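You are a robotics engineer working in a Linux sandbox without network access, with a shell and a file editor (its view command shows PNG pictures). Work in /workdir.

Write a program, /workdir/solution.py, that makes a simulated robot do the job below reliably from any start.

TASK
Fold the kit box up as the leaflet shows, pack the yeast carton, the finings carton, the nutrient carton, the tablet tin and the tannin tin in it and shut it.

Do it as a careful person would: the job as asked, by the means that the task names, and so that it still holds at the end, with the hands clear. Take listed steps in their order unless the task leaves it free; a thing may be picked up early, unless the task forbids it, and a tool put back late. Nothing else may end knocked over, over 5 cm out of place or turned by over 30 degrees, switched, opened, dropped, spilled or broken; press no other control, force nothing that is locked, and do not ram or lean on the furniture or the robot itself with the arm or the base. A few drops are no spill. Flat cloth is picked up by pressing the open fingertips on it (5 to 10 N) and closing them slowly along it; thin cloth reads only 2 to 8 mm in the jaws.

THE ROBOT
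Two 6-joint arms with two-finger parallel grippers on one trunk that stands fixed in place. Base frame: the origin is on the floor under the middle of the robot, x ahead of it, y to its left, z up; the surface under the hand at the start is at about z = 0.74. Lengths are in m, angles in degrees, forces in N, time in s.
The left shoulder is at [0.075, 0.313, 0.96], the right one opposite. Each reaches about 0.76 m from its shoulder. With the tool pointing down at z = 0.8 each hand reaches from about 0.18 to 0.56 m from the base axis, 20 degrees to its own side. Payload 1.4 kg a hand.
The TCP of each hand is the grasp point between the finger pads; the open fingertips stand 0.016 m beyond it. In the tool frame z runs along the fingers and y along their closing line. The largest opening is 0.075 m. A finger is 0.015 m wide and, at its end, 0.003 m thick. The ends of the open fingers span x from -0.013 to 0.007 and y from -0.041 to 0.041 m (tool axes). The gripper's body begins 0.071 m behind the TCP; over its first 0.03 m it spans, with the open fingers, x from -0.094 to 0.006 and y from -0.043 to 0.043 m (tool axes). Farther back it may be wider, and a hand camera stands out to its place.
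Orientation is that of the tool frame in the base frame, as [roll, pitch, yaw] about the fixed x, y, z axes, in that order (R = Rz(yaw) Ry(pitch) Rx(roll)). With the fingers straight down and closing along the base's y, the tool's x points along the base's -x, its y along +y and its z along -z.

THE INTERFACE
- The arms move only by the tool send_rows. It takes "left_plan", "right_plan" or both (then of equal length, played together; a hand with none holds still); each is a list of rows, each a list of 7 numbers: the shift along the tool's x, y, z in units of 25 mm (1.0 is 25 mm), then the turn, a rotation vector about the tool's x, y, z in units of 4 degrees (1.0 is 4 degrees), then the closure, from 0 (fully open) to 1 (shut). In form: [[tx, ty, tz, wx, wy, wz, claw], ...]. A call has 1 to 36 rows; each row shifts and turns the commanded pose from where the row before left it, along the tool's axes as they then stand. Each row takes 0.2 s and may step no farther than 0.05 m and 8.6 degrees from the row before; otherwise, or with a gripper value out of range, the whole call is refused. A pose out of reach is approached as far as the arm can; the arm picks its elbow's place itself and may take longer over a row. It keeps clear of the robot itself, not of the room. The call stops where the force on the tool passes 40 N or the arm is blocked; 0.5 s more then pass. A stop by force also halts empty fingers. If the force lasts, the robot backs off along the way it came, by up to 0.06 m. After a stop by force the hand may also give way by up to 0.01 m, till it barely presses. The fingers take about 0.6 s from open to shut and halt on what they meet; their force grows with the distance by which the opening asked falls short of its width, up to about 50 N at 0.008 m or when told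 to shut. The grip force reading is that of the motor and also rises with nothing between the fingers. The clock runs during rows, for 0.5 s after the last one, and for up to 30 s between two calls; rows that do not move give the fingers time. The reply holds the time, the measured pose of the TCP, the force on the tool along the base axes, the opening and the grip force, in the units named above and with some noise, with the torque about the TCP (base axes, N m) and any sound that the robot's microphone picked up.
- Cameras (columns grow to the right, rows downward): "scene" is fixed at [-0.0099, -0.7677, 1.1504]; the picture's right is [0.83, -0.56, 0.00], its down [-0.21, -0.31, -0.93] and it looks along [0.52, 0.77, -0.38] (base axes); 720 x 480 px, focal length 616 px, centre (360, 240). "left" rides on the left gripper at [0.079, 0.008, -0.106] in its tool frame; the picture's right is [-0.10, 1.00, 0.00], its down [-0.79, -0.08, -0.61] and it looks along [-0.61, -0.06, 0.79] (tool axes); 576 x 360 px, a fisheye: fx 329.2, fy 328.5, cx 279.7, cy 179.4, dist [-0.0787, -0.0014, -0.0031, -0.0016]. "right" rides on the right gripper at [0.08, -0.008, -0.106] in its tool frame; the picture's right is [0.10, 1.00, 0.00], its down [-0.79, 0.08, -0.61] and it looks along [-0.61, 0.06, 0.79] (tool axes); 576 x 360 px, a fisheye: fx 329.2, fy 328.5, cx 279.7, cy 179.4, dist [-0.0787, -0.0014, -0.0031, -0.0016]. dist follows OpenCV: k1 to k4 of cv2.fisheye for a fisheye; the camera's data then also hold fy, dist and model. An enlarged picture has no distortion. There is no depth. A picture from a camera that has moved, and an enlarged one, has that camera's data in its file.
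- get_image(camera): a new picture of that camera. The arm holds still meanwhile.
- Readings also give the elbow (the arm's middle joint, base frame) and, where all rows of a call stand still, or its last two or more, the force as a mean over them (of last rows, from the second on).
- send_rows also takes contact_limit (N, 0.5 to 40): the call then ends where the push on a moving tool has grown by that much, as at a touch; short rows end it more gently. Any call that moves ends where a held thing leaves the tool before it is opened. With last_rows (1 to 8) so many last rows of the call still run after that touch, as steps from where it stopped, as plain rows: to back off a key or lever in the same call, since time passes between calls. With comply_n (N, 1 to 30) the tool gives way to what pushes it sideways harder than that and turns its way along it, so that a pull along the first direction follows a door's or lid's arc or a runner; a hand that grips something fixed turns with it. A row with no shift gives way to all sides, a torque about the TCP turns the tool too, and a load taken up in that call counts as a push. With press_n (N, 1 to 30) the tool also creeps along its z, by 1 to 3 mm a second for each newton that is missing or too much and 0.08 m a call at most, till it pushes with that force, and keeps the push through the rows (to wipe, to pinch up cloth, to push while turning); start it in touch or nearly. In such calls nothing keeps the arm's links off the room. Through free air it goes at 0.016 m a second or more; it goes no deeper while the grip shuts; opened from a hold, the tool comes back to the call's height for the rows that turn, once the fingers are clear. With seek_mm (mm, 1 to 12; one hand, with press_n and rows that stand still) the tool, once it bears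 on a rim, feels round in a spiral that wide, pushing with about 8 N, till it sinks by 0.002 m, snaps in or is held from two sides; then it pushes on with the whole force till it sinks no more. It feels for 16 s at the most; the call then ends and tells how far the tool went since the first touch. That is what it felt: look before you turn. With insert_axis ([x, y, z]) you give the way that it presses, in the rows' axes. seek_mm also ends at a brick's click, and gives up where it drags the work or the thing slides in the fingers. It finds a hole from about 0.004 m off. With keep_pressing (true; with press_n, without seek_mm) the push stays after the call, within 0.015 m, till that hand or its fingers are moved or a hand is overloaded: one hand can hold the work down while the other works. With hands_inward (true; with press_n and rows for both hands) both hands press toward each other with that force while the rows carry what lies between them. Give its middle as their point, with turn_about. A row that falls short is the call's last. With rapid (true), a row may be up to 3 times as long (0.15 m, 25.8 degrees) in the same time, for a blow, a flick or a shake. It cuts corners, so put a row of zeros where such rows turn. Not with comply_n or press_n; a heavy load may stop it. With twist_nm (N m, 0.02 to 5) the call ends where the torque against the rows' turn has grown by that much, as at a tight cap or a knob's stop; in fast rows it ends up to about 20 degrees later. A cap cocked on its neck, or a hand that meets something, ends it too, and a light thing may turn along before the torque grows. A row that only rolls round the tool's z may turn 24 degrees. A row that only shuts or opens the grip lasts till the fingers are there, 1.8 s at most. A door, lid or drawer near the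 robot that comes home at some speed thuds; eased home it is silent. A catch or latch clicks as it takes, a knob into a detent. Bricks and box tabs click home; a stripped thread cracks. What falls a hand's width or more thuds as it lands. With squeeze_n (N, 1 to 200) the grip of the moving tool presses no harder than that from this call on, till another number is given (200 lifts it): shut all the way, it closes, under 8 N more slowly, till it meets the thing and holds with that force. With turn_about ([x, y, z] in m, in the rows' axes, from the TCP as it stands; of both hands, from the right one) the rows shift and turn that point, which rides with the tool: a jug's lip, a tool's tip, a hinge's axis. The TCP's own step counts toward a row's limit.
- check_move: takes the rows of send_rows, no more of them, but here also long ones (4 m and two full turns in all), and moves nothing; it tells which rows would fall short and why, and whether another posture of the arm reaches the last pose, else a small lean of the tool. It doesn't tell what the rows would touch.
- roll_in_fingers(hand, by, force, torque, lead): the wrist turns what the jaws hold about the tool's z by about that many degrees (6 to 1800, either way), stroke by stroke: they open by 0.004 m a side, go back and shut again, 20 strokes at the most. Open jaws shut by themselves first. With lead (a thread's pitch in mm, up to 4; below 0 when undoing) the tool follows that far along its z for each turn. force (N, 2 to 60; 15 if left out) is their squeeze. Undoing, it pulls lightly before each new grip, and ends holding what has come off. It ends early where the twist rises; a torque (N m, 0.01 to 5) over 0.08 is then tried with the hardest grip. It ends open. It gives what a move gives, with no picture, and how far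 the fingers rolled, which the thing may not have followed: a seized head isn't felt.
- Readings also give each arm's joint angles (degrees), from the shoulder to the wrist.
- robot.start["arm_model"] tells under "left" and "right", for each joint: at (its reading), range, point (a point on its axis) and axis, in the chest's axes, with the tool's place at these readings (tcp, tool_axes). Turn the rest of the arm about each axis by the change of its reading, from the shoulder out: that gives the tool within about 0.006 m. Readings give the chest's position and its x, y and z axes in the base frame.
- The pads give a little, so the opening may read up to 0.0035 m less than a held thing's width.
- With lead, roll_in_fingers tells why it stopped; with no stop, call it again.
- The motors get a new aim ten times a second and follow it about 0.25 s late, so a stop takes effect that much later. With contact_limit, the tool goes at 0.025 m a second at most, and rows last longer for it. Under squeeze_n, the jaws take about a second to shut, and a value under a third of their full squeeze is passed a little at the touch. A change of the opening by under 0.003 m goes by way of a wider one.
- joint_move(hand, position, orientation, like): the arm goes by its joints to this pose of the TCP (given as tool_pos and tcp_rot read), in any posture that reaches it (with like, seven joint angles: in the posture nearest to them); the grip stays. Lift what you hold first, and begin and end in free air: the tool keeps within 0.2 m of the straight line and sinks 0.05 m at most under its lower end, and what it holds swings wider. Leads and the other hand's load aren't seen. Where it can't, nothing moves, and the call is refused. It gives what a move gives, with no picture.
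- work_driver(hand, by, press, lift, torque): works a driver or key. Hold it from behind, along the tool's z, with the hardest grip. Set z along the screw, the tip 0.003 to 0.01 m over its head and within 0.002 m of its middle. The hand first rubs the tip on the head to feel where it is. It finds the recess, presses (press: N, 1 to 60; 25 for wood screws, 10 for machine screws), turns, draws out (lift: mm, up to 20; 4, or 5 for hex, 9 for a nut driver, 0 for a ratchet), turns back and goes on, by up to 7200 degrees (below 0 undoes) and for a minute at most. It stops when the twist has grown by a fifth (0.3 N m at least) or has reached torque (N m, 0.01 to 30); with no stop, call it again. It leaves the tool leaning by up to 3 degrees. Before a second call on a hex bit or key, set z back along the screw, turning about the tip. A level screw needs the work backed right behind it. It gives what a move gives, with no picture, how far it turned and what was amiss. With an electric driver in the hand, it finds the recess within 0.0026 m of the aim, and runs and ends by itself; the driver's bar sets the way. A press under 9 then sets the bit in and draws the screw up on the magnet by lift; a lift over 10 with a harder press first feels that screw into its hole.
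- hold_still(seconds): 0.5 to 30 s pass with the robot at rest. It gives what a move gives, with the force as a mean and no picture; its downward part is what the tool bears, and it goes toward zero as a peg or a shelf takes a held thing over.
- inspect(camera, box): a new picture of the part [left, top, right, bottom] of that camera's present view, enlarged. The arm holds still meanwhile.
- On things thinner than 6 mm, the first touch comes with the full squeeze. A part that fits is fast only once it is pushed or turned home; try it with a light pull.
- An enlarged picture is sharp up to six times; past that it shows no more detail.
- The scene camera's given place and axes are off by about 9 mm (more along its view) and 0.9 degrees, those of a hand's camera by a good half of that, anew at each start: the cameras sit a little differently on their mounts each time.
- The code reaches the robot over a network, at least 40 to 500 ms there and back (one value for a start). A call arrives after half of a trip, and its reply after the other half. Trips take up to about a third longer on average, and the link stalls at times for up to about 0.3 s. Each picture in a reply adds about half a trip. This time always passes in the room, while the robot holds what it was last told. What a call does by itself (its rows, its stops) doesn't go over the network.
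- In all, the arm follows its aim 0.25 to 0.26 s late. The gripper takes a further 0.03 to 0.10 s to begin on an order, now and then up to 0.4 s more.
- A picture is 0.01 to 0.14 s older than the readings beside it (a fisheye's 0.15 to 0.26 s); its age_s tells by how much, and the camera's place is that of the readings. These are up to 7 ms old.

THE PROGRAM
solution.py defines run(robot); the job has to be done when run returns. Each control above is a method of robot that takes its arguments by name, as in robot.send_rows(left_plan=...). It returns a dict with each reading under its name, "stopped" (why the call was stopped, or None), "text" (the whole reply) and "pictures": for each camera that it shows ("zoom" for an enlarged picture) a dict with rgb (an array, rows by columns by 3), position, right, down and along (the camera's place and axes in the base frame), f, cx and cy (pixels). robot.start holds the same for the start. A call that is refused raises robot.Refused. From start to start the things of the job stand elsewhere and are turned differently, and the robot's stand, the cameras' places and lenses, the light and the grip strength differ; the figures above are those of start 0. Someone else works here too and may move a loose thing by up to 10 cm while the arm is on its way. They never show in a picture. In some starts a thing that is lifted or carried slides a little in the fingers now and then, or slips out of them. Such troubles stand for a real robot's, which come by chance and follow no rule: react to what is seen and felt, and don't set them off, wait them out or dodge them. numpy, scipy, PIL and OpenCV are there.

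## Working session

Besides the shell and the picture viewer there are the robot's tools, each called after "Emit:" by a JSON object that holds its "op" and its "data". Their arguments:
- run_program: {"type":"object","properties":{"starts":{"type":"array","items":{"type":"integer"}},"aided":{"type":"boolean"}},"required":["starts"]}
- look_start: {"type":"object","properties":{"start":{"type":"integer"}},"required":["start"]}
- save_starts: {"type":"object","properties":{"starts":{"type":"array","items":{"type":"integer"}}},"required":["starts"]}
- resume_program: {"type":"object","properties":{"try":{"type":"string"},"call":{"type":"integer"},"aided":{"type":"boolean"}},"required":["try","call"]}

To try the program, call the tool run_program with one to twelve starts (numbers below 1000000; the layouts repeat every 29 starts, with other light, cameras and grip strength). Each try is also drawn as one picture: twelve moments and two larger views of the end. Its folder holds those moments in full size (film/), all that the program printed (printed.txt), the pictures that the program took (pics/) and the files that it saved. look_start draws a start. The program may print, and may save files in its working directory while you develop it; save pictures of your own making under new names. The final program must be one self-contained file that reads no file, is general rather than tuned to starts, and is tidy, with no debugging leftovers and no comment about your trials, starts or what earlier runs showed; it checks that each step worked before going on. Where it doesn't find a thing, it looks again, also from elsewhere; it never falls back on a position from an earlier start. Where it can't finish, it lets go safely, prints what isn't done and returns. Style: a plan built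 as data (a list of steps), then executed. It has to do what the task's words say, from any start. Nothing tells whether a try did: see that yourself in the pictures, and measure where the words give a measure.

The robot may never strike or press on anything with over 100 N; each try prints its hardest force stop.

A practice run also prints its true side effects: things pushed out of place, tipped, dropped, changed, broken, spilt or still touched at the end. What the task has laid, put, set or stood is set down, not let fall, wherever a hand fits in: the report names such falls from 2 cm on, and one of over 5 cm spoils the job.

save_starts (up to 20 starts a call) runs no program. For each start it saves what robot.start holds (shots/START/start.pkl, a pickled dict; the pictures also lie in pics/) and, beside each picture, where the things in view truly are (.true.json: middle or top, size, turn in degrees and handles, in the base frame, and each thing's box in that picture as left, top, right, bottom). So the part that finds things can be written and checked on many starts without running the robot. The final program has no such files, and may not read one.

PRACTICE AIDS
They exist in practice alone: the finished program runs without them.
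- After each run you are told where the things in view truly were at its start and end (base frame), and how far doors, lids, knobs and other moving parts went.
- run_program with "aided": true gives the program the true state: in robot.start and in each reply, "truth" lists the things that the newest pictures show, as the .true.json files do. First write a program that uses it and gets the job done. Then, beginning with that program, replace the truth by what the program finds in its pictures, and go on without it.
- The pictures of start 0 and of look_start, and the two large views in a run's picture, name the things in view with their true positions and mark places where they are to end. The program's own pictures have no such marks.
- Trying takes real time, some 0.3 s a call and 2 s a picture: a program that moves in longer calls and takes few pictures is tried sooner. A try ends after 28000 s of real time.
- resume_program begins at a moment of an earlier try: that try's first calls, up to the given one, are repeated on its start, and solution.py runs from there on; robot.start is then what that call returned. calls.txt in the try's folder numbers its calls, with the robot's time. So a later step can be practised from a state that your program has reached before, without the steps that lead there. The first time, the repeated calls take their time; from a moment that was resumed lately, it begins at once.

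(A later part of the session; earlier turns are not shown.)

```bash
cd /workdir/dev; cat model.py vision.py
```

```text
# ---------------------------------------------------------------- the box blank
# Box frame: origin under the middle of the floor panel, x across to a side wall,
# y from the front wall to the lid, z up.  Lengths in m, fold angles in degrees.
CARD = 0.003
SIDE_X, END_Y, EAR_Y, WALL = 0.1015, 0.0815, 0.0785, 0.049
TOP_Y, INNER_Y, INNER_END = -0.1305, -0.137, -0.1848
LID_Y, FLAP_Y, FLAP_END, WING_X = 0.1305, 0.2835, 0.3235, 0.097
SIDE_END, WING_END = 0.150, 0.137


def mirrored(half):
    return half + [(-x, y) for x, y in half[::-1]]


def make_panels():
    """name: (parent, a point of the crease, direction away from the crease, outline)."""
    panels = {
        'floor': (None, None, None, mirrored([(SIDE_X, END_Y), (SIDE_X, -END_Y)])),
        'front': ('floor', (0, -END_Y), (0, -1), mirrored([(0.103, -END_Y), (0.103, TOP_Y)])),
        'top': ('front', (0, TOP_Y), (0, -1), mirrored([(0.099, TOP_Y), (0.099, INNER_Y)])),
        'inner': ('top', (0, INNER_Y), (0, -1), mirrored([
            (0.099, INNER_Y), (0.096, INNER_END), (0.073, INNER_END), (0.071, -0.1875),
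            (0.040, -0.1875), (0.038, INNER_END)])),
        'back': ('floor', (0, END_Y), (0, 1), mirrored([(SIDE_X, LID_Y), (SIDE_X, END_Y)])),
        'lid': ('back', (0, LID_Y), (0, 1), mirrored([(WING_X, FLAP_Y), (WING_X, LID_Y)])),
        'flap': ('lid', (0, FLAP_Y), (0, 1), mirrored([(0.0795, FLAP_END), (0.0905, FLAP_Y)])),
    }
    for s, tag in ((1, '+'), (-1, '-')):
        def own(points):
            return [(s * x, y) for x, y in points][::s]
        panels['side' + tag] = ('floor', (s * SIDE_X, 0), (s, 0), own([
            (SIDE_X, EAR_Y), (SIDE_END, EAR_Y), (SIDE_END, -EAR_Y), (SIDE_X, -EAR_Y)]))
        panels['front ear' + tag] = ('side' + tag, (s * 0.126, -EAR_Y), (0, -1), own([
            (0.1045, -EAR_Y), (0.148, -EAR_Y), (0.148, -0.119), (0.138, -0.1385), (0.1045, -0.1385)]))
        panels['back ear' + tag] = ('side' + tag, (s * 0.126, EAR_Y), (0, 1), own([
            (0.1045, 0.134), (0.138, 0.134), (0.148, 0.115), (0.148, EAR_Y), (0.1045, EAR_Y)]))
        panels['wing' + tag] = ('lid', (s * WING_X, 0.2), (s, 0), own([
            (WING_X, 0.2765), (WING_END, 0.2612), (WING_END, 0.183), (0.1275, 0.165),
            (0.1165, 0.1485), (0.104, 0.1375), (WING_X, 0.1365)]))
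    return panels


PANELS = make_panels()
HINGES = [name for name in PANELS if name != 'floor']


def crease(name):
    """A point and the axis of a panel's crease, on the flat blank."""
    _, point, outward, _ = PANELS[name]
    return np.array([*point, CARD / 2]), np.cross([*outward, 0.0], UP)


def panel_frames(angles):
    """Where each panel of the flat blank has gone, in the box frame."""
    frames = {'floor': np.eye(4)}
    for name in HINGES:
        frames[name] = frames[PANELS[name][0]] @ about(*crease(name), angles[name])
    return frames


class Box:
    """What is known of the box: its place on the table and its fold angles."""

    def __init__(self, x, y, yaw, table):
        self.place = np.array([x, y, yaw], float)
        self.table = table
        self.angles = dict.fromkeys(HINGES, 0.0)

    def frame(self, place=None):
        x, y, yaw = self.place if place is None else place
        return pose(rot([0, 0, yaw]), [x, y, self.table])

    def set_frame(self, frame):
        self.place = np.array([frame[0, 3], frame[1, 3], np.arctan2(frame[1, 0], frame[0, 0])])

    def panel(self, name, **angles):
        return self.frame() @ panel_frames({**self.angles, **angles})[name]


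# ---------------------------------------------------------------- pictures
def project(picture, points):
    """Pixels of points given in the camera's frame."""
    x, y, z = points[..., 0], points[..., 1], points[..., 2]
    if picture.get('dist') is not None:
        radius = np.hypot(x, y) + 1e-12
        angle = np.arctan2(radius, z)
        k, square = picture['dist'], angle * angle
        scale = angle * (1 + square * (k[0] + square * (k[1] + square * (k[2] + square * k[3])))) / radius
        scale = np.where(angle > 1.2, 1e4, scale)
    else:
        scale = 1 / np.maximum(z, 1e-5)
    return np.stack([picture['cx'] + picture['f'] * x * scale,
                     picture['cy'] + picture.get('fy', picture['f']) * y * scale], -1)


def rays(picture, pixels):
    """Unit rays, in the camera's frame, through pixels."""
    pixels = np.asarray(pixels, float)
    x = (pixels[..., 0] - picture['cx']) / picture['f']
    y = (pixels[..., 1] - picture['cy']) / picture.get('fy', picture['f'])
    radius = np.hypot(x, y) + 1e-12
    if picture.get('dist') is not None:
        grid, k = np.linspace(0, 1.35, 400), picture['dist']
        angle = np.interp(radius, grid * np.polyval([k[3], k[2], k[1], k[0], 1], grid ** 2), grid)
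    else:
        angle = np.arctan(radius)
    return np.stack([x / radius * np.sin(angle), y / radius * np.sin(angle), np.cos(angle)], -1)


def sample(image, pixels):
    flat = np.clip(pixels.reshape(-1, pixels.shape[-2], 2) - 0.5, -1e4, 1e4).astype(np.float32)
    out = cv2.remap(image, flat[..., 0], flat[..., 1], cv2.INTER_LINEAR)
    return out.reshape(pixels.shape[:-1] + image.shape[2:])


def channels(picture):
    """Per pixel: log brightness, redness (card is redder than the table), and whether it may be card or table."""
    logs = np.log(cv2.GaussianBlur(picture['rgb'].astype(np.float32), (0, 0), 0.6) + 2)
    light, warmth = logs.mean(2), logs[..., 0] - logs[..., 2]
    redness = logs[..., 0] + 0.45 * logs[..., 2] - 1.45 * logs[..., 1]
    bright = light > np.percentile(light, 60)
    other = (light < np.percentile(light, 80) - 0.5) & (warmth < np.median(warmth[bright]) - 0.2)
    other |= light < np.percentile(light, 80) - 1.7
    other = cv2.morphologyEx(other.astype(np.uint8), cv2.MORPH_OPEN, np.ones((7, 7), np.uint8))
    other = cv2.dilate(other, np.ones((7, 7), np.uint8))
    return np.dstack([light, redness, 1 - other.astype(np.float32)])


def make_edges():
    """Short pieces of the cut edges and creases: panel, middle, direction, outward normal, length, is a crease."""
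    pieces = []
    for name, (parent, _, _, outline) in PANELS.items():
        for a, b in zip(np.array(outline), np.array(outline[1:] + outline[:1])):
            length = np.linalg.norm(b - a)
            if length < 0.018:
                continue
            along = (b - a) / length
            outward = np.array([-along[1], along[0]])
            count = max(1, round(length / 0.026))
            for k in range(count):
                middle = a + along * length * (k + 0.5) / count
                beyond = [other for other in PANELS if other != name and cv2.pointPolygonTest(
                    np.float32(PANELS[other][3]), tuple(middle + 0.0007 * outward), False) > 0]
                if not beyond or beyond[0] == parent:
                    pieces.append((name, [*middle, CARD / 2], [*along, 0], [*outward, 0], length / count, bool(beyond)))
    return [np.array(column) for column in zip(*pieces)]


EDGE_PANEL, EDGE_MIDDLE, EDGE_ALONG, EDGE_OUT, EDGE_LENGTH, EDGE_CREASE = make_edges()
STEP = 0.0005


def flat_profiles(picture, image, camera, reach):
    """How much each edge piece of the flat blank shows at offsets up to reach; camera in the box frame."""
    slit = ~EDGE_CREASE & (np.abs(np.abs(EDGE_MIDDLE[:, 0]) - 0.103) < 0.0025) & (np.abs(EDGE_MIDDLE[:, 1]) < 0.135)
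    use = np.flatnonzero(~slit & ~np.isin(EDGE_PANEL, ('top', 'inner')) | ~EDGE_CREASE & (EDGE_PANEL == 'inner'))
    middle, along, outward, folds = EDGE_MIDDLE[use].copy(), EDGE_ALONG[use], EDGE_OUT[use], EDGE_CREASE[use]
    toward = camera[:3, 3] - middle
    facing = ~folds & ((toward * outward).sum(1) / toward[:, 2] * CARD > 0.0008)
    middle[~facing, 2] = CARD
    offsets = np.arange(-reach - 0.004, reach + 0.0041, STEP)
    points = (middle[:, None, None] + offsets[None, None, :, None] * outward[:, None, None]
              + (np.linspace(-0.45, 0.45, 16)[None, :] * EDGE_LENGTH[use, None])[..., None, None] * along[:, None, None])
    values = sample(image, project(picture, apply(inv(camera), points)))
    light, redness = values[..., 0].mean(1), values[..., 1].mean(1)
    clear = minimum_filter1d(values[..., 2].min(1), 15, axis=1) > 0.99
    rim = -gaussian_filter1d(redness, 2.0, order=1) * 250
    fold = gaussian_filter1d(320 * light - 400 * redness, 2.5, order=2)
    cut = gaussian_filter1d(light, 2.0, order=2) * 67
    answer = np.where(folds[:, None], fold, np.where(facing[:, None], cut, rim)) * clear
    return middle, along, outward, offsets, answer


def peaks(offsets, answer, reach, least=0.3):
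    """The best offset of each profile and its weight (0 where there is none)."""
    best = np.argmax(answer * (1 - 0.5 * (offsets / (reach + 0.001)) ** 2) * (np.abs(offsets) <= reach), 1)
    best = np.clip(best, 1, len(offsets) - 2)
    before, top, after = (answer[np.arange(len(best)), best + k] for k in (-1, 0, 1))
    good = (top > least) & (top >= before) & (top >= after) & (before != 0) & (after != 0)
    bend = np.minimum(before - 2 * top + after, -1e-9)
    return offsets[best] + STEP * np.clip(0.5 * (before - after) / bend, -1, 1), np.minimum(top, 1.0) * good


def edge_misses(seen, camera):
    """Distance (m) of each ray from the edge that it was matched with."""
    middle, along, ray, _ = seen
    across = np.cross(along, ray @ camera[:3, :3].T)
    return ((middle - camera[:3, 3]) * across).sum(1) / np.linalg.norm(across, axis=1)


def nudged(frame, change):
    return pose(rot(change[3:]) @ frame[:3, :3], frame[:3, 3] + change[:3])


def match_flat(picture, camera, reach):
    """Fit the camera (box frame) to the flat blank.  Returns it and the edge pieces that agree."""
    image = channels(picture)
    middle, _, outward, offsets, answer = flat_profiles(picture, image, camera, reach + 0.012)
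    shown = np.flatnonzero(answer.any(1))
    if len(shown) < 12:
        return camera, None
    answer = gaussian_filter1d(np.clip(answer, 0, 1), 3)
    centre = middle[shown].mean(0)
    lever = middle - centre
    grid = np.arange(-reach, reach + 1e-6, 0.002)
    shifts = np.stack(np.meshgrid(grid, grid), -1).reshape(-1, 2)
    best = (-1.0, None, None)
    for yaw, scale in itertools.product(np.linspace(-3, 3, 9) * reach, np.array([-1.2, 0, 1.2]) * reach):
        moved = (yaw * np.cross(lever, outward)[:, 2] + scale * (lever * outward).sum(1))[shown, None]
        index = np.clip(np.round((moved + outward[shown, :2] @ shifts.T - offsets[0]) / STEP), 0, len(offsets) - 1)
        score = answer[shown[:, None], index.astype(int)].sum(0)
        if score.max() > best[0]:
            best = (score.max(), shifts[score.argmax()], yaw)
    camera = inv(pose(position=[*best[1], 0]) @ about(centre, UP, np.degrees(best[2]))) @ camera
    for span in (0.010, 0.007, 0.005, 0.003, 0.003):
        middle, along, outward, offsets, answer = flat_profiles(picture, image, camera, span)
        offset, weight = peaks(offsets, answer, span)
        ray = apply(inv(camera), middle + offset[:, None] * outward)
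        seen = [part[weight > 0] for part in (middle, along, ray, weight)]
        if len(seen[0]) < 12:
            return camera, None
        fit = least_squares(lambda x: np.r_[seen[3] * edge_misses(seen, nudged(camera, x)) * 1000, x[:3] / 0.03, x[3:] / 0.1],
                            np.zeros(6), loss='cauchy', f_scale=span * 200, x_scale=[1, 1, 1, 4, 4, 4])
        camera = nudged(camera, fit.x)
    agree = np.abs(edge_misses(seen, camera)) < 0.0015
    return camera, [part[agree] for part in seen]


def table_grid(step):
    return np.stack(np.meshgrid(np.arange(0.0, 0.9, step), np.arange(-0.8, 0.7, step), indexing='ij'), -1)


def blank_candidates(views, table, count=4):
    """Likely places (x, y, yaw) of the flat blank; views are (picture, camera pose)."""
    step = 0.006
    grid = table_grid(step)
    points = np.dstack([grid, np.full(grid.shape[:2], table + CARD)])
    total = np.zeros(grid.shape[:2], np.float32)
    for picture, camera in views:
        values = sample(cv2.GaussianBlur(channels(picture), (0, 0), 1.2), project(picture, apply(inv(camera), points)))
        clear = (values[..., 2] > 0.99).astype(np.float32)
        if clear.sum() < 500:
            continue
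        redness = values[..., 1] - np.median(values[..., 1][clear > 0])
        clear *= np.abs(redness) < 0.09
        around = cv2.GaussianBlur(redness * clear, (0, 0), 9) / (cv2.GaussianBlur(clear, (0, 0), 9) + 1e-6)
        total += np.clip(redness - around, -0.02, 0.02) * clear
    found = []
    for yaw in np.radians(np.arange(0, 360, 4)):
        shape = np.zeros((141, 141), np.uint8)
        for _, _, _, outline in PANELS.values():
            corners = np.array(outline) @ rot([0, 0, yaw])[:2, :2].T / step + 70
            cv2.fillPoly(shape, [np.int32(np.round(corners[:, ::-1] * 8))], 1, shift=3)
        shape = shape.astype(np.float32)
        score = cv2.filter2D(total, -1, cv2.GaussianBlur(shape, (0, 0), 1) - cv2.GaussianBlur(shape, (0, 0), 7),
                             borderType=cv2.BORDER_CONSTANT)
        at = np.unravel_index(score.argmax(), score.shape)
        found.append((score.max(), np.array([*grid[at], yaw])))
    chosen = []
    for _, place in sorted(found, key=lambda f: -f[0]):
        if all(np.cos(place[2] - other[2]) < 0.96 or np.linalg.norm(place[:2] - other[:2]) > 0.05 for other in chosen):
            chosen.append(place)
    return chosen[:count]


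def fingertip_rays(picture, mount, opening):
    """Rays to the two fingertips' corners in an enlarged hand picture, or None if they do not stand out."""
    grey = cv2.GaussianBlur(picture['rgb'].astype(np.float32).mean(2), (0, 0), 0.8)
    found = []
    for expected in project(picture, apply(inv(mount), fingertip_corners(opening))):
        span = int(picture['f'] * 0.13)
        left, top = max(0, int(expected[0]) - span), max(0, int(expected[1]) - span)
        window = grey[top:top + 2 * span, left:left + 2 * span]
        dark, light = np.percentile(window, 4), np.median(window[:span // 2])
        if light < 1.6 * dark + 8:
            return None
        _, labels, stats, _ = cv2.connectedComponentsWithStats(cv2.morphologyEx(
            (window < 0.55 * dark + 0.45 * light).astype(np.uint8), cv2.MORPH_OPEN, np.ones((3, 3), np.uint8)))
        rows, columns = np.nonzero(labels == 1 + np.argmax(stats[1:, 4]))
        end = rows <= rows.min() + picture['f'] * 0.011
        if rows.min() < 2 or np.ptp(columns[end]) > picture['f'] * 0.04:
            return None
        found.append([left + columns[end].mean() + 0.5, top + rows.min()])
    return rays(picture, found)


def fingertip_corners(opening):
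    return np.array([[0.006, s * (opening / 2 + 0.002), 0.0155] for s in (-1, 1)])
```

```bash
cd /workdir/dev; cat arms.py room.py
```

```text
# ---------------------------------------------------------------- arms
TIP = 0.016            # the fingertips' ends lie this far beyond the TCP
FULL_OPENING = 0.075
MOST_LEAD = 0.115      # an aim farther than this from the hand counts as a blocked arm
FLEX = np.radians([0.02, 0.055, 0.03, 0.25, 0.2, 0.0])      # what the joints give, unseen by the motors, for each N m
LINK_MASS = (0.0, 1.2, 0.9, 0.45, 0.4, 0.8)


def read_pose(reply, side):
    rotation = Rotation.from_euler('xyz', reply[side + '_tcp_rot'], degrees=True).as_matrix()
    return pose(rotation, reply[side + '_tool_pos'])


def read_camera(picture):
    axes = np.array([picture['right'], picture['down'], picture['along']], float).T
    return pose(Rotation.from_matrix(axes).as_matrix(), picture['position'])


def hand(tip, along, camera_side):
    """Tool pose with the fingertips' middle at tip, fingers pointing along, camera toward camera_side."""
    z = unit(along)
    x = unit(np.asarray(camera_side, float) - z * np.dot(camera_side, z))
    return pose(np.array([x, np.cross(z, x), z]).T, np.asarray(tip, float) - TIP * z)


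class Way:
    """One row's goal: true tool pose, opening, and the force (base axes) to bear with at a point of the tool."""

    def __init__(self, tool, opening, force=(0, 0, 0), at=(0, 0, TIP)):
        self.tool, self.opening, self.force, self.at = tool, opening, np.array(force, float), np.array(at, float)


class Arm:
    """One arm with its errors: motor readings, joint friction and the camera's seat."""

    def __init__(self, side, start):
        self.side = side
        self.chain = Chain(start['arm_model'][side], pose(np.array(start['chest axes']).T, start['chest position']))
        self.read = self.chain.zero.copy()
        self.aim = self.read.copy()
        self.lean = np.zeros(6)          # the way each joint last moved
        self.friction = np.radians([[0.4, 1.25, 0.75, 1.1, 1.0, 0.75], [0.45, 1.3, 1.4, 1.0, 0.85, 0.85]])
        self.softness = 1 / np.array([80.0, 80.0, 80.0, 10.0, 10.0, 10.0])
        self.bearing = np.zeros(6)       # how far the aim lies beyond the goal, to bear on something
        self.errors = np.zeros(24)       # joint offsets, sag, play, camera shift, camera turn
        self.seat = inv(read_pose(start, side)) @ read_camera(start['pictures'][side])
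        self.mask = None
        self.take(start)
        self.goal = self.read.copy()
        self.asked = self.opening

    def take(self, reply):
        if self.side + '_tool_pos' not in reply:
            return
        seed = np.radians(reply[self.side + '_joint angles'])[self.chain.used]
        self.read = self.chain.solve(read_pose(reply, self.side), seed, -0.1)[0]
        self.opening, self.grip = reply[self.side + '_opening'], reply[self.side + '_finger_force']
        self.force = np.array(reply.get(self.side + '_mean force', reply[self.side + '_ft_force']))

    def gravity(self, q):
        tool, points, axes = self.chain.frames(q)
        centres = [points[1], (points[1] + points[2]) / 2, (points[2] + points[3]) / 2, points[4], points[5],
                   apply(tool, [-0.04, 0, -0.09])]
        levers = np.array(centres)[None] - points[:, None]
        moments = np.cross(levers, [0, 0, -9.81]) * (np.triu(np.ones((6, 6))) * LINK_MASS)[..., None]
        return np.einsum('jk,jk->j', axes, moments.sum(1))

    def state(self):
        return self.read.copy(), self.gravity(self.read) - (0, 6.5, 4.8, 0, 0, 0), self.lean.copy()

    @staticmethod
    def correction(state, errors):
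        _, load, lean = state
        return errors[:6] + errors[6:12] * load + errors[12:18] * lean

    def mount(self, errors=None):
        errors = self.errors if errors is None else errors
        return pose(self.seat[:3, :3] @ rot(errors[21:24]), self.seat[:3, 3] + errors[18:21])

    def joints(self, state=None, errors=None):
        if state is None:
            return self.joints(self.state()) - self.flex()
        return state[0] + self.correction(state, self.errors if errors is None else errors)

    def flex(self):
        return FLEX * (self.aim - self.read - self.drag()) / self.softness

    def tool(self, state=None, errors=None):
        return self.chain.forward(self.joints(state, errors))

    def camera(self, state=None, errors=None):
        return self.tool(state, errors) @ self.mount(errors)

    def goal_joints(self):
        return self.joints((self.goal, *self.state()[1:]))

    def solve(self, tool, seed=None, margin=0.03):
        """True joint angles for a true tool pose, and how far they miss it."""
        offset = self.errors[:6]
        chain = self.chain
        low, high = chain.low, chain.high
        chain.low, chain.high = low + offset, high + offset
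        out = chain.solve(tool, self.joints() if seed is None else seed, margin)
        chain.low, chain.high = low, high
        return out

    def drag(self):
        return np.where(self.lean > 0, self.friction[0], self.friction[1]) * self.lean

    def aims(self, ways):
        """Motor aims that take the true tool along the ways, friction and contact force allowed for."""
        q, out = self.goal_joints(), []
        for way in ways:
            q, _ = self.solve(way.tool, q)
            load = self.gravity(q) - (0, 6.5, 4.8, 0, 0, 0)
            step = q - self.correction((q, load, self.lean), self.errors) - self.goal
            self.lean = np.clip(self.lean + step / np.radians(0.12), -1, 1)
            self.goal = q - self.correction((q, load, self.lean), self.errors)
            tool, jac = self.chain.jacobian(q)
            torque = jac.T @ np.r_[way.force, np.cross(tool[:3, :3] @ way.at, way.force)]
            self.bearing = (self.softness + FLEX) * torque
            self.bearing *= min(1.0, MOST_LEAD / (np.linalg.norm(jac[:3] @ (self.bearing + self.drag())) + 1e-9))
            out.append((self.goal + self.drag() + self.bearing, way.opening))
        return out

    def rebase(self, way):
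        """Take this way as the present goal; the joints rest, so their friction is as it was."""
        lean = self.lean
        self.aims([way])
        self.lean = lean

    def row(self, aim, opening):
        step = inv(self.chain.forward(self.aim)) @ self.chain.forward(aim)
        self.aim, self.asked = aim, opening
        closure = float(np.clip(1 - opening / FULL_OPENING, 0, 1))
        return [*map(float, step[:3, 3] / 0.025), *map(float, np.degrees(rotvec(step[:3, :3])) / 4), closure]

    def learn_friction(self, moved):
        """After a move in free air: how far each joint that moved stayed behind its aim."""
        for j in np.flatnonzero((np.abs(moved) > np.radians(0.3)) & (moved * self.lean > 0) & (np.abs(self.lean) > 0.99)):
            lag = np.clip((self.aim[j] - self.read[j]) * self.lean[j], 0, np.radians(2.6))
            self.friction[int(self.lean[j] < 0), j] += 0.7 * (lag - self.friction[int(self.lean[j] < 0), j])


def between(a, b, step=0.02, angle=5.0):
    """Ways from a (left out) to b."""
    distance, turned = gap(a.tool, b.tool)
    count = max(1, int(np.ceil(max(distance / step, turned / angle, abs(a.opening - b.opening) / 0.02))))
    shift = pose(position=(0, 0, TIP))
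    return [Way(blend(a.tool @ shift, b.tool @ shift, s) @ inv(shift), a.opening + (b.opening - a.opening) * s,
                a.force + (b.force - a.force) * s, a.at + (b.at - a.at) * s)
            for s in np.arange(1, count + 1) / count]


class Mover:
    """Sends rows to the robot and keeps the arms' state."""

    def __init__(self, robot):
        self.robot = robot
        self.arms = {side: Arm(side, robot.start) for side in ('left', 'right')}
        self.clicks = 0

    @staticmethod
    def short_steps(steps):
        """Split steps, each {arm: (motor aim, opening)}, so that no row is too long."""
        out, last, waiting = [], {arm: arm.aim for arm in steps[0]}, steps[::-1]
        while waiting:
            step = waiting.pop()
            gaps = [gap(arm.chain.forward(last[arm]), arm.chain.forward(aim)) for arm, (aim, _) in step.items()]
            parts = int(np.ceil(np.max(np.array(gaps) / (0.044, 7.8))))
            if parts > 1:
                waiting += [{arm: (last[arm] + (aim - last[arm]) * share, opening) for arm, (aim, opening) in step.items()}
                            for share in np.arange(parts, 0, -1) / parts]
            else:
                out.append(step)
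                last = {arm: aim for arm, (aim, _) in step.items()}
        return out

    def send(self, aims, carrying=False, **options):
        """aims: {arm: [(motor aim, opening)]}.  Returns why the robot stopped, or None.

        Card that yields to the jaws is reported as a lost hold; unless something is carried, the rows then go on.
        """
        count = max(len(v) for v in aims.values())
        steps = self.short_steps([{arm: v[min(k, len(v) - 1)] for arm, v in aims.items()} for k in range(count)])
        idle = {arm: (arm.aim, arm.asked) for arm in self.arms.values() if arm not in aims}
        lapses = 0
        while steps:
            reply = self.robot.send_rows(**{arm.side + '_plan': [arm.row(*step[arm]) for step in steps[:36]] for arm in steps[0]}, **options)
            self.clicks += sum(line.count('click') for line in reply['text'].split('\n') if line.startswith('heard'))
            for arm in self.arms.values():
                arm.take(reply)
            trouble = reply['stopped'] or ('out of reach' if 'out of reach' in reply['text'] else None)
            if not trouble:
                steps = steps[36:]
            elif 'left the tool' in trouble and not carrying and lapses < 4:
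                row, lapses = int(re.search(r'row (\d+)', trouble + ' row 1').group(1)), lapses + 1
                for arm in self.arms.values():
                    arm.aim = arm.read.copy()
                steps = self.short_steps([{**idle, **step} for step in steps[row - 1:] + steps[-1:]])
            else:
                for arm in self.arms.values() if 'now the measured one' in trouble else aims:
                    self.reseat(arm, reply)
                return trouble
        return None

    def reseat(self, arm, reply):
        """After a move was cut short, make the arm's present pose its aim again."""
        side = arm.side
        arm.aim, arm.goal = arm.read.copy(), arm.read.copy()
        arm.lean, arm.bearing = np.zeros((2, 6))
        if 'commanded pose is now the measured one' in (reply['stopped'] or ''):
            return
        try:
            arm.take(self.robot.joint_move(hand=side, position=reply[side + '_tool_pos'],
                                           orientation=reply[side + '_tcp_rot'], like=reply[side + '_joint angles']))
        except self.robot.Refused as refusal:
            print('refused', refusal)

    def follow(self, arm, ways, rest=1, free=False, **options):
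        before, aims = arm.read.copy(), arm.aims(ways)
        stopped = self.send({arm: aims + aims[-1:] * rest}, **options)
        if free and not stopped:
            arm.learn_friction(arm.read - before)
        return stopped

    def here(self, arm):
        return Way(arm.chain.forward(arm.goal_joints()), arm.asked)

    def line(self, arm, way, step=0.02, angle=5.0, **options):
        return self.follow(arm, between(self.here(arm), way, step, angle), **options)

    def swing(self, arm, q, opening):
        """Free move by the joints to true joint angles q."""
        start = arm.goal_joints()
        distance, turned = gap(arm.chain.forward(start), arm.chain.forward(q))
        count = int(max(np.abs(q - start).max() / np.radians(6), distance / 0.03, turned / 7)) + 1
        shares = np.r_[np.arange(1, count) / count, 1 - 0.35 / count, 1.0]
        return self.follow(arm, [Way(arm.chain.forward(start + (q - start) * s), opening) for s in shares], free=True)

    def trim(self, arm, within=0.001, rounds=2):
        """Nudge the joints that rest off their goal, till the fingertips are where they were sent."""
        for _ in range(rounds):
            miss, before = arm.goal - arm.read, arm.read.copy()
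            _, jac = arm.chain.jacobian(arm.read)
            if np.linalg.norm(jac[:3] @ miss) < within and np.abs(miss).max() < np.radians(0.7):
                return
            off = np.abs(miss) * np.maximum(np.linalg.norm(jac[:3], axis=0), 0.08) > within / 2
            onward = off & (miss * arm.lean > 0) & (np.abs(arm.lean) > 0.99)
            arm.lean = np.where(off, np.sign(miss), arm.lean)
            aim = np.where(onward, arm.aim + miss, np.where(off, arm.goal + 0.9 * arm.drag(), arm.aim))
            self.send({arm: [(aim, arm.asked)] * 2})
            arm.learn_friction((arm.read - before) * off * 3)


# ---------------------------------------------------------------- room to move
# A finger from its end on: place along the tool's z, its back along x, its thickness
FINGER = np.array([(0.016, -0.007, 0.003), (0.0, -0.018, 0.008), (-0.015, -0.028, 0.012), (-0.03, -0.04, 0.016),
                   (-0.045, -0.06, 0.02), (-0.052, -0.094, 0.02), (-0.065, -0.094, 0.023)])


def make_hand():
    """Points on the hand (tool frame), and the way each goes as the jaws open."""
    finger = []
    for z, back, thick in FINGER:
        finger += [(x, y, z) for x in np.linspace(back, 0.007, 2 + int(-back / 0.03)) for y in (0.0, thick)]
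    finger = np.array(finger)
    body = list(itertools.product(np.linspace(-0.094, 0.006, 5), (-0.043, 0, 0.043), (-0.071, -0.101)))
    body += itertools.product((0.025, 0.05, 0.075, 0.098), (-0.02, 0.02), (-0.09, -0.125))
    body += [(-0.044 + 0.034 * np.cos(a), 0.034 * np.sin(a), z) for a in np.arange(6) * np.pi / 3 for z in (-0.13, -0.165)]
    return (np.vstack([finger, finger * [1, -1, 1], body]),
            np.outer([0.5] * len(finger) + [-0.5] * len(finger) + [0.0] * len(body), [0, 1, 0]))


HAND, HAND_OPENS = make_hand()
LINKS = np.array([[1 - s, s, 0, 0] for s in (0.5, 0.75)] + [[0, 1 - s, s, 0] for s in np.linspace(0, 1, 6)]
                 + [[0, 0, 0.5, 0.5], [0, 0, 0, 1]])
CELL = 0.005
GRID = np.stack(np.meshgrid(np.arange(0.0, 0.9, CELL), np.arange(-0.8, 0.7, CELL), indexing='ij'), -1)
GIRTH = np.r_[np.zeros(len(HAND)), np.full(len(LINKS), 0.038)]


def hand_points(tool, opening):
    return apply(tool, HAND + HAND_OPENS * opening)


def finger_edges(tool, opening):
    """Points close together along the fingers' outer edges."""
    rows = np.vstack([np.linspace(a, b, 8, endpoint=False) for a, b in zip(FINGER[:4], FINGER[1:])])
    return apply(tool, [(x, side * (opening / 2 + thick), z) for z, back, thick in rows for x in (back, 0.007) for side in (1, -1)])


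def footprint(box):
    """Points round the parts of the box that lie low, in the base frame."""
    points = []
    for name, frame in panel_frames(box.angles).items():
        outline = np.c_[PANELS[name][3], np.zeros(len(PANELS[name][3]))]
        for a, b in zip(outline, np.roll(outline, 1, 0)):
            points += list(apply(frame, np.linspace(a, b, 1 + int(np.linalg.norm(b - a) / 0.03), endpoint=False)))
    return apply(box.frame(), [point for point in points if point[2] < 0.06])


class Slab:
    """A block that the arms keep clear of."""

    def __init__(self, frame, low, high):
        self.frame, self.low, self.high = frame, np.array(low, float), np.array(high, float)

    def distance(self, points):
        local = apply(inv(self.frame), points)
        outside = np.maximum(self.low - local, local - self.high)
        return np.linalg.norm(np.maximum(outside, 0), axis=-1) + np.minimum(outside.max(-1), 0)


def panel_slabs(box, skip=(), low=False):
    """The panels that stand up from the table; with low, the flat ones too."""
    slabs = []
    for name, frame in panel_frames(box.angles).items():
        outline = np.array(PANELS[name][3])
        if name not in skip and (low or apply(frame, np.c_[outline, np.zeros(len(outline))])[:, 2].max() > 0.008):
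            slabs.append(Slab(box.frame() @ frame, [*outline.min(0), -0.002], [*outline.max(0), CARD + 0.002]))
    return slabs


class Room:
    """What is in the arms' way."""

    def __init__(self):
        self.board = Slab(np.eye(4), [-0.3, -0.455, 0.825], [0.155, 0.455, 0.882])      # the robot's shoulder board
        self.things, self.table, self.edge = {}, None, None
        self.free = np.zeros(GRID.shape[:2])      # distance from each point of the table to the nearest thing or edge

    def map(self):
        points = np.dstack([GRID, np.full(GRID.shape[:2], self.table)])
        free = apply(inv(self.edge), points)[..., 0] > 0
        for slab in self.things.values():
            free &= slab.distance(points) > 0.001
        self.free = distance_transform_edt(free) * CELL

    def margin(self, points):
        cells = np.round((points[..., :2] - GRID[0, 0]) / CELL).astype(int)
        return self.free[np.clip(cells[..., 0], 0, len(GRID) - 1), np.clip(cells[..., 1], 0, GRID.shape[1] - 1)]

    @staticmethod
    def postures(arm, ways, motions=np.eye(4)[None]):
        """For each motion of each way: how far the joints keep from their ends (radians), and points on the arm."""
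        tools = (motions[:, None] @ np.array([way.tool for way in ways])).reshape(-1, 4, 4)
        q, spare, joints = arm.chain.inverse(tools)
        q = q - arm.errors[:6]
        free = np.minimum(np.minimum(q - arm.chain.low, arm.chain.high - q).min(1) - 0.03, 8 * (spare - 0.008))
        local = np.tile(HAND + HAND_OPENS * np.array([way.opening for way in ways])[:, None, None], (len(motions), 1, 1))
        return free, np.concatenate([local @ tools[:, :3, :3].transpose(0, 2, 1) + tools[:, None, :3, 3], LINKS @ joints], 1)

    @staticmethod
    def apart(points, others):
        """Ease of two arms beside each other."""
        tree = [cKDTree(others[:, part].reshape(-1, 3)) for part in (GIRTH == 0, GIRTH > 0)]
        least = min((tree[0].query(points)[0] - GIRTH).min(), (tree[1].query(points)[0] - GIRTH - GIRTH.max()).min())
        return 10 * (least - 0.025)

    def ease(self, arm, ways, motions=np.eye(4)[None]):
        """Above 0 where the arm can follow the ways, so moved, with room to spare; 0.1 is about 6 degrees or 1 cm."""
        free, points = self.postures(arm, ways, motions)
        points = points[free > -0.3]
        hands = points[:, GIRTH == 0]
        foot = np.linalg.norm(hands[..., :2] - arm.chain.points[0, :2], axis=-1) - 0.075
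        rooms = [np.where(hands[..., 2] > self.board.high[2], foot, 1.0), self.board.distance(hands) - 0.012]
        rooms += [slab.distance(points) - GIRTH - 0.012 for slab in self.things.values()]
        free[free > -0.3] = np.minimum(free[free > -0.3], 10 * np.hstack(rooms).min(1))
        return free.reshape(len(motions), -1).min(1)
```

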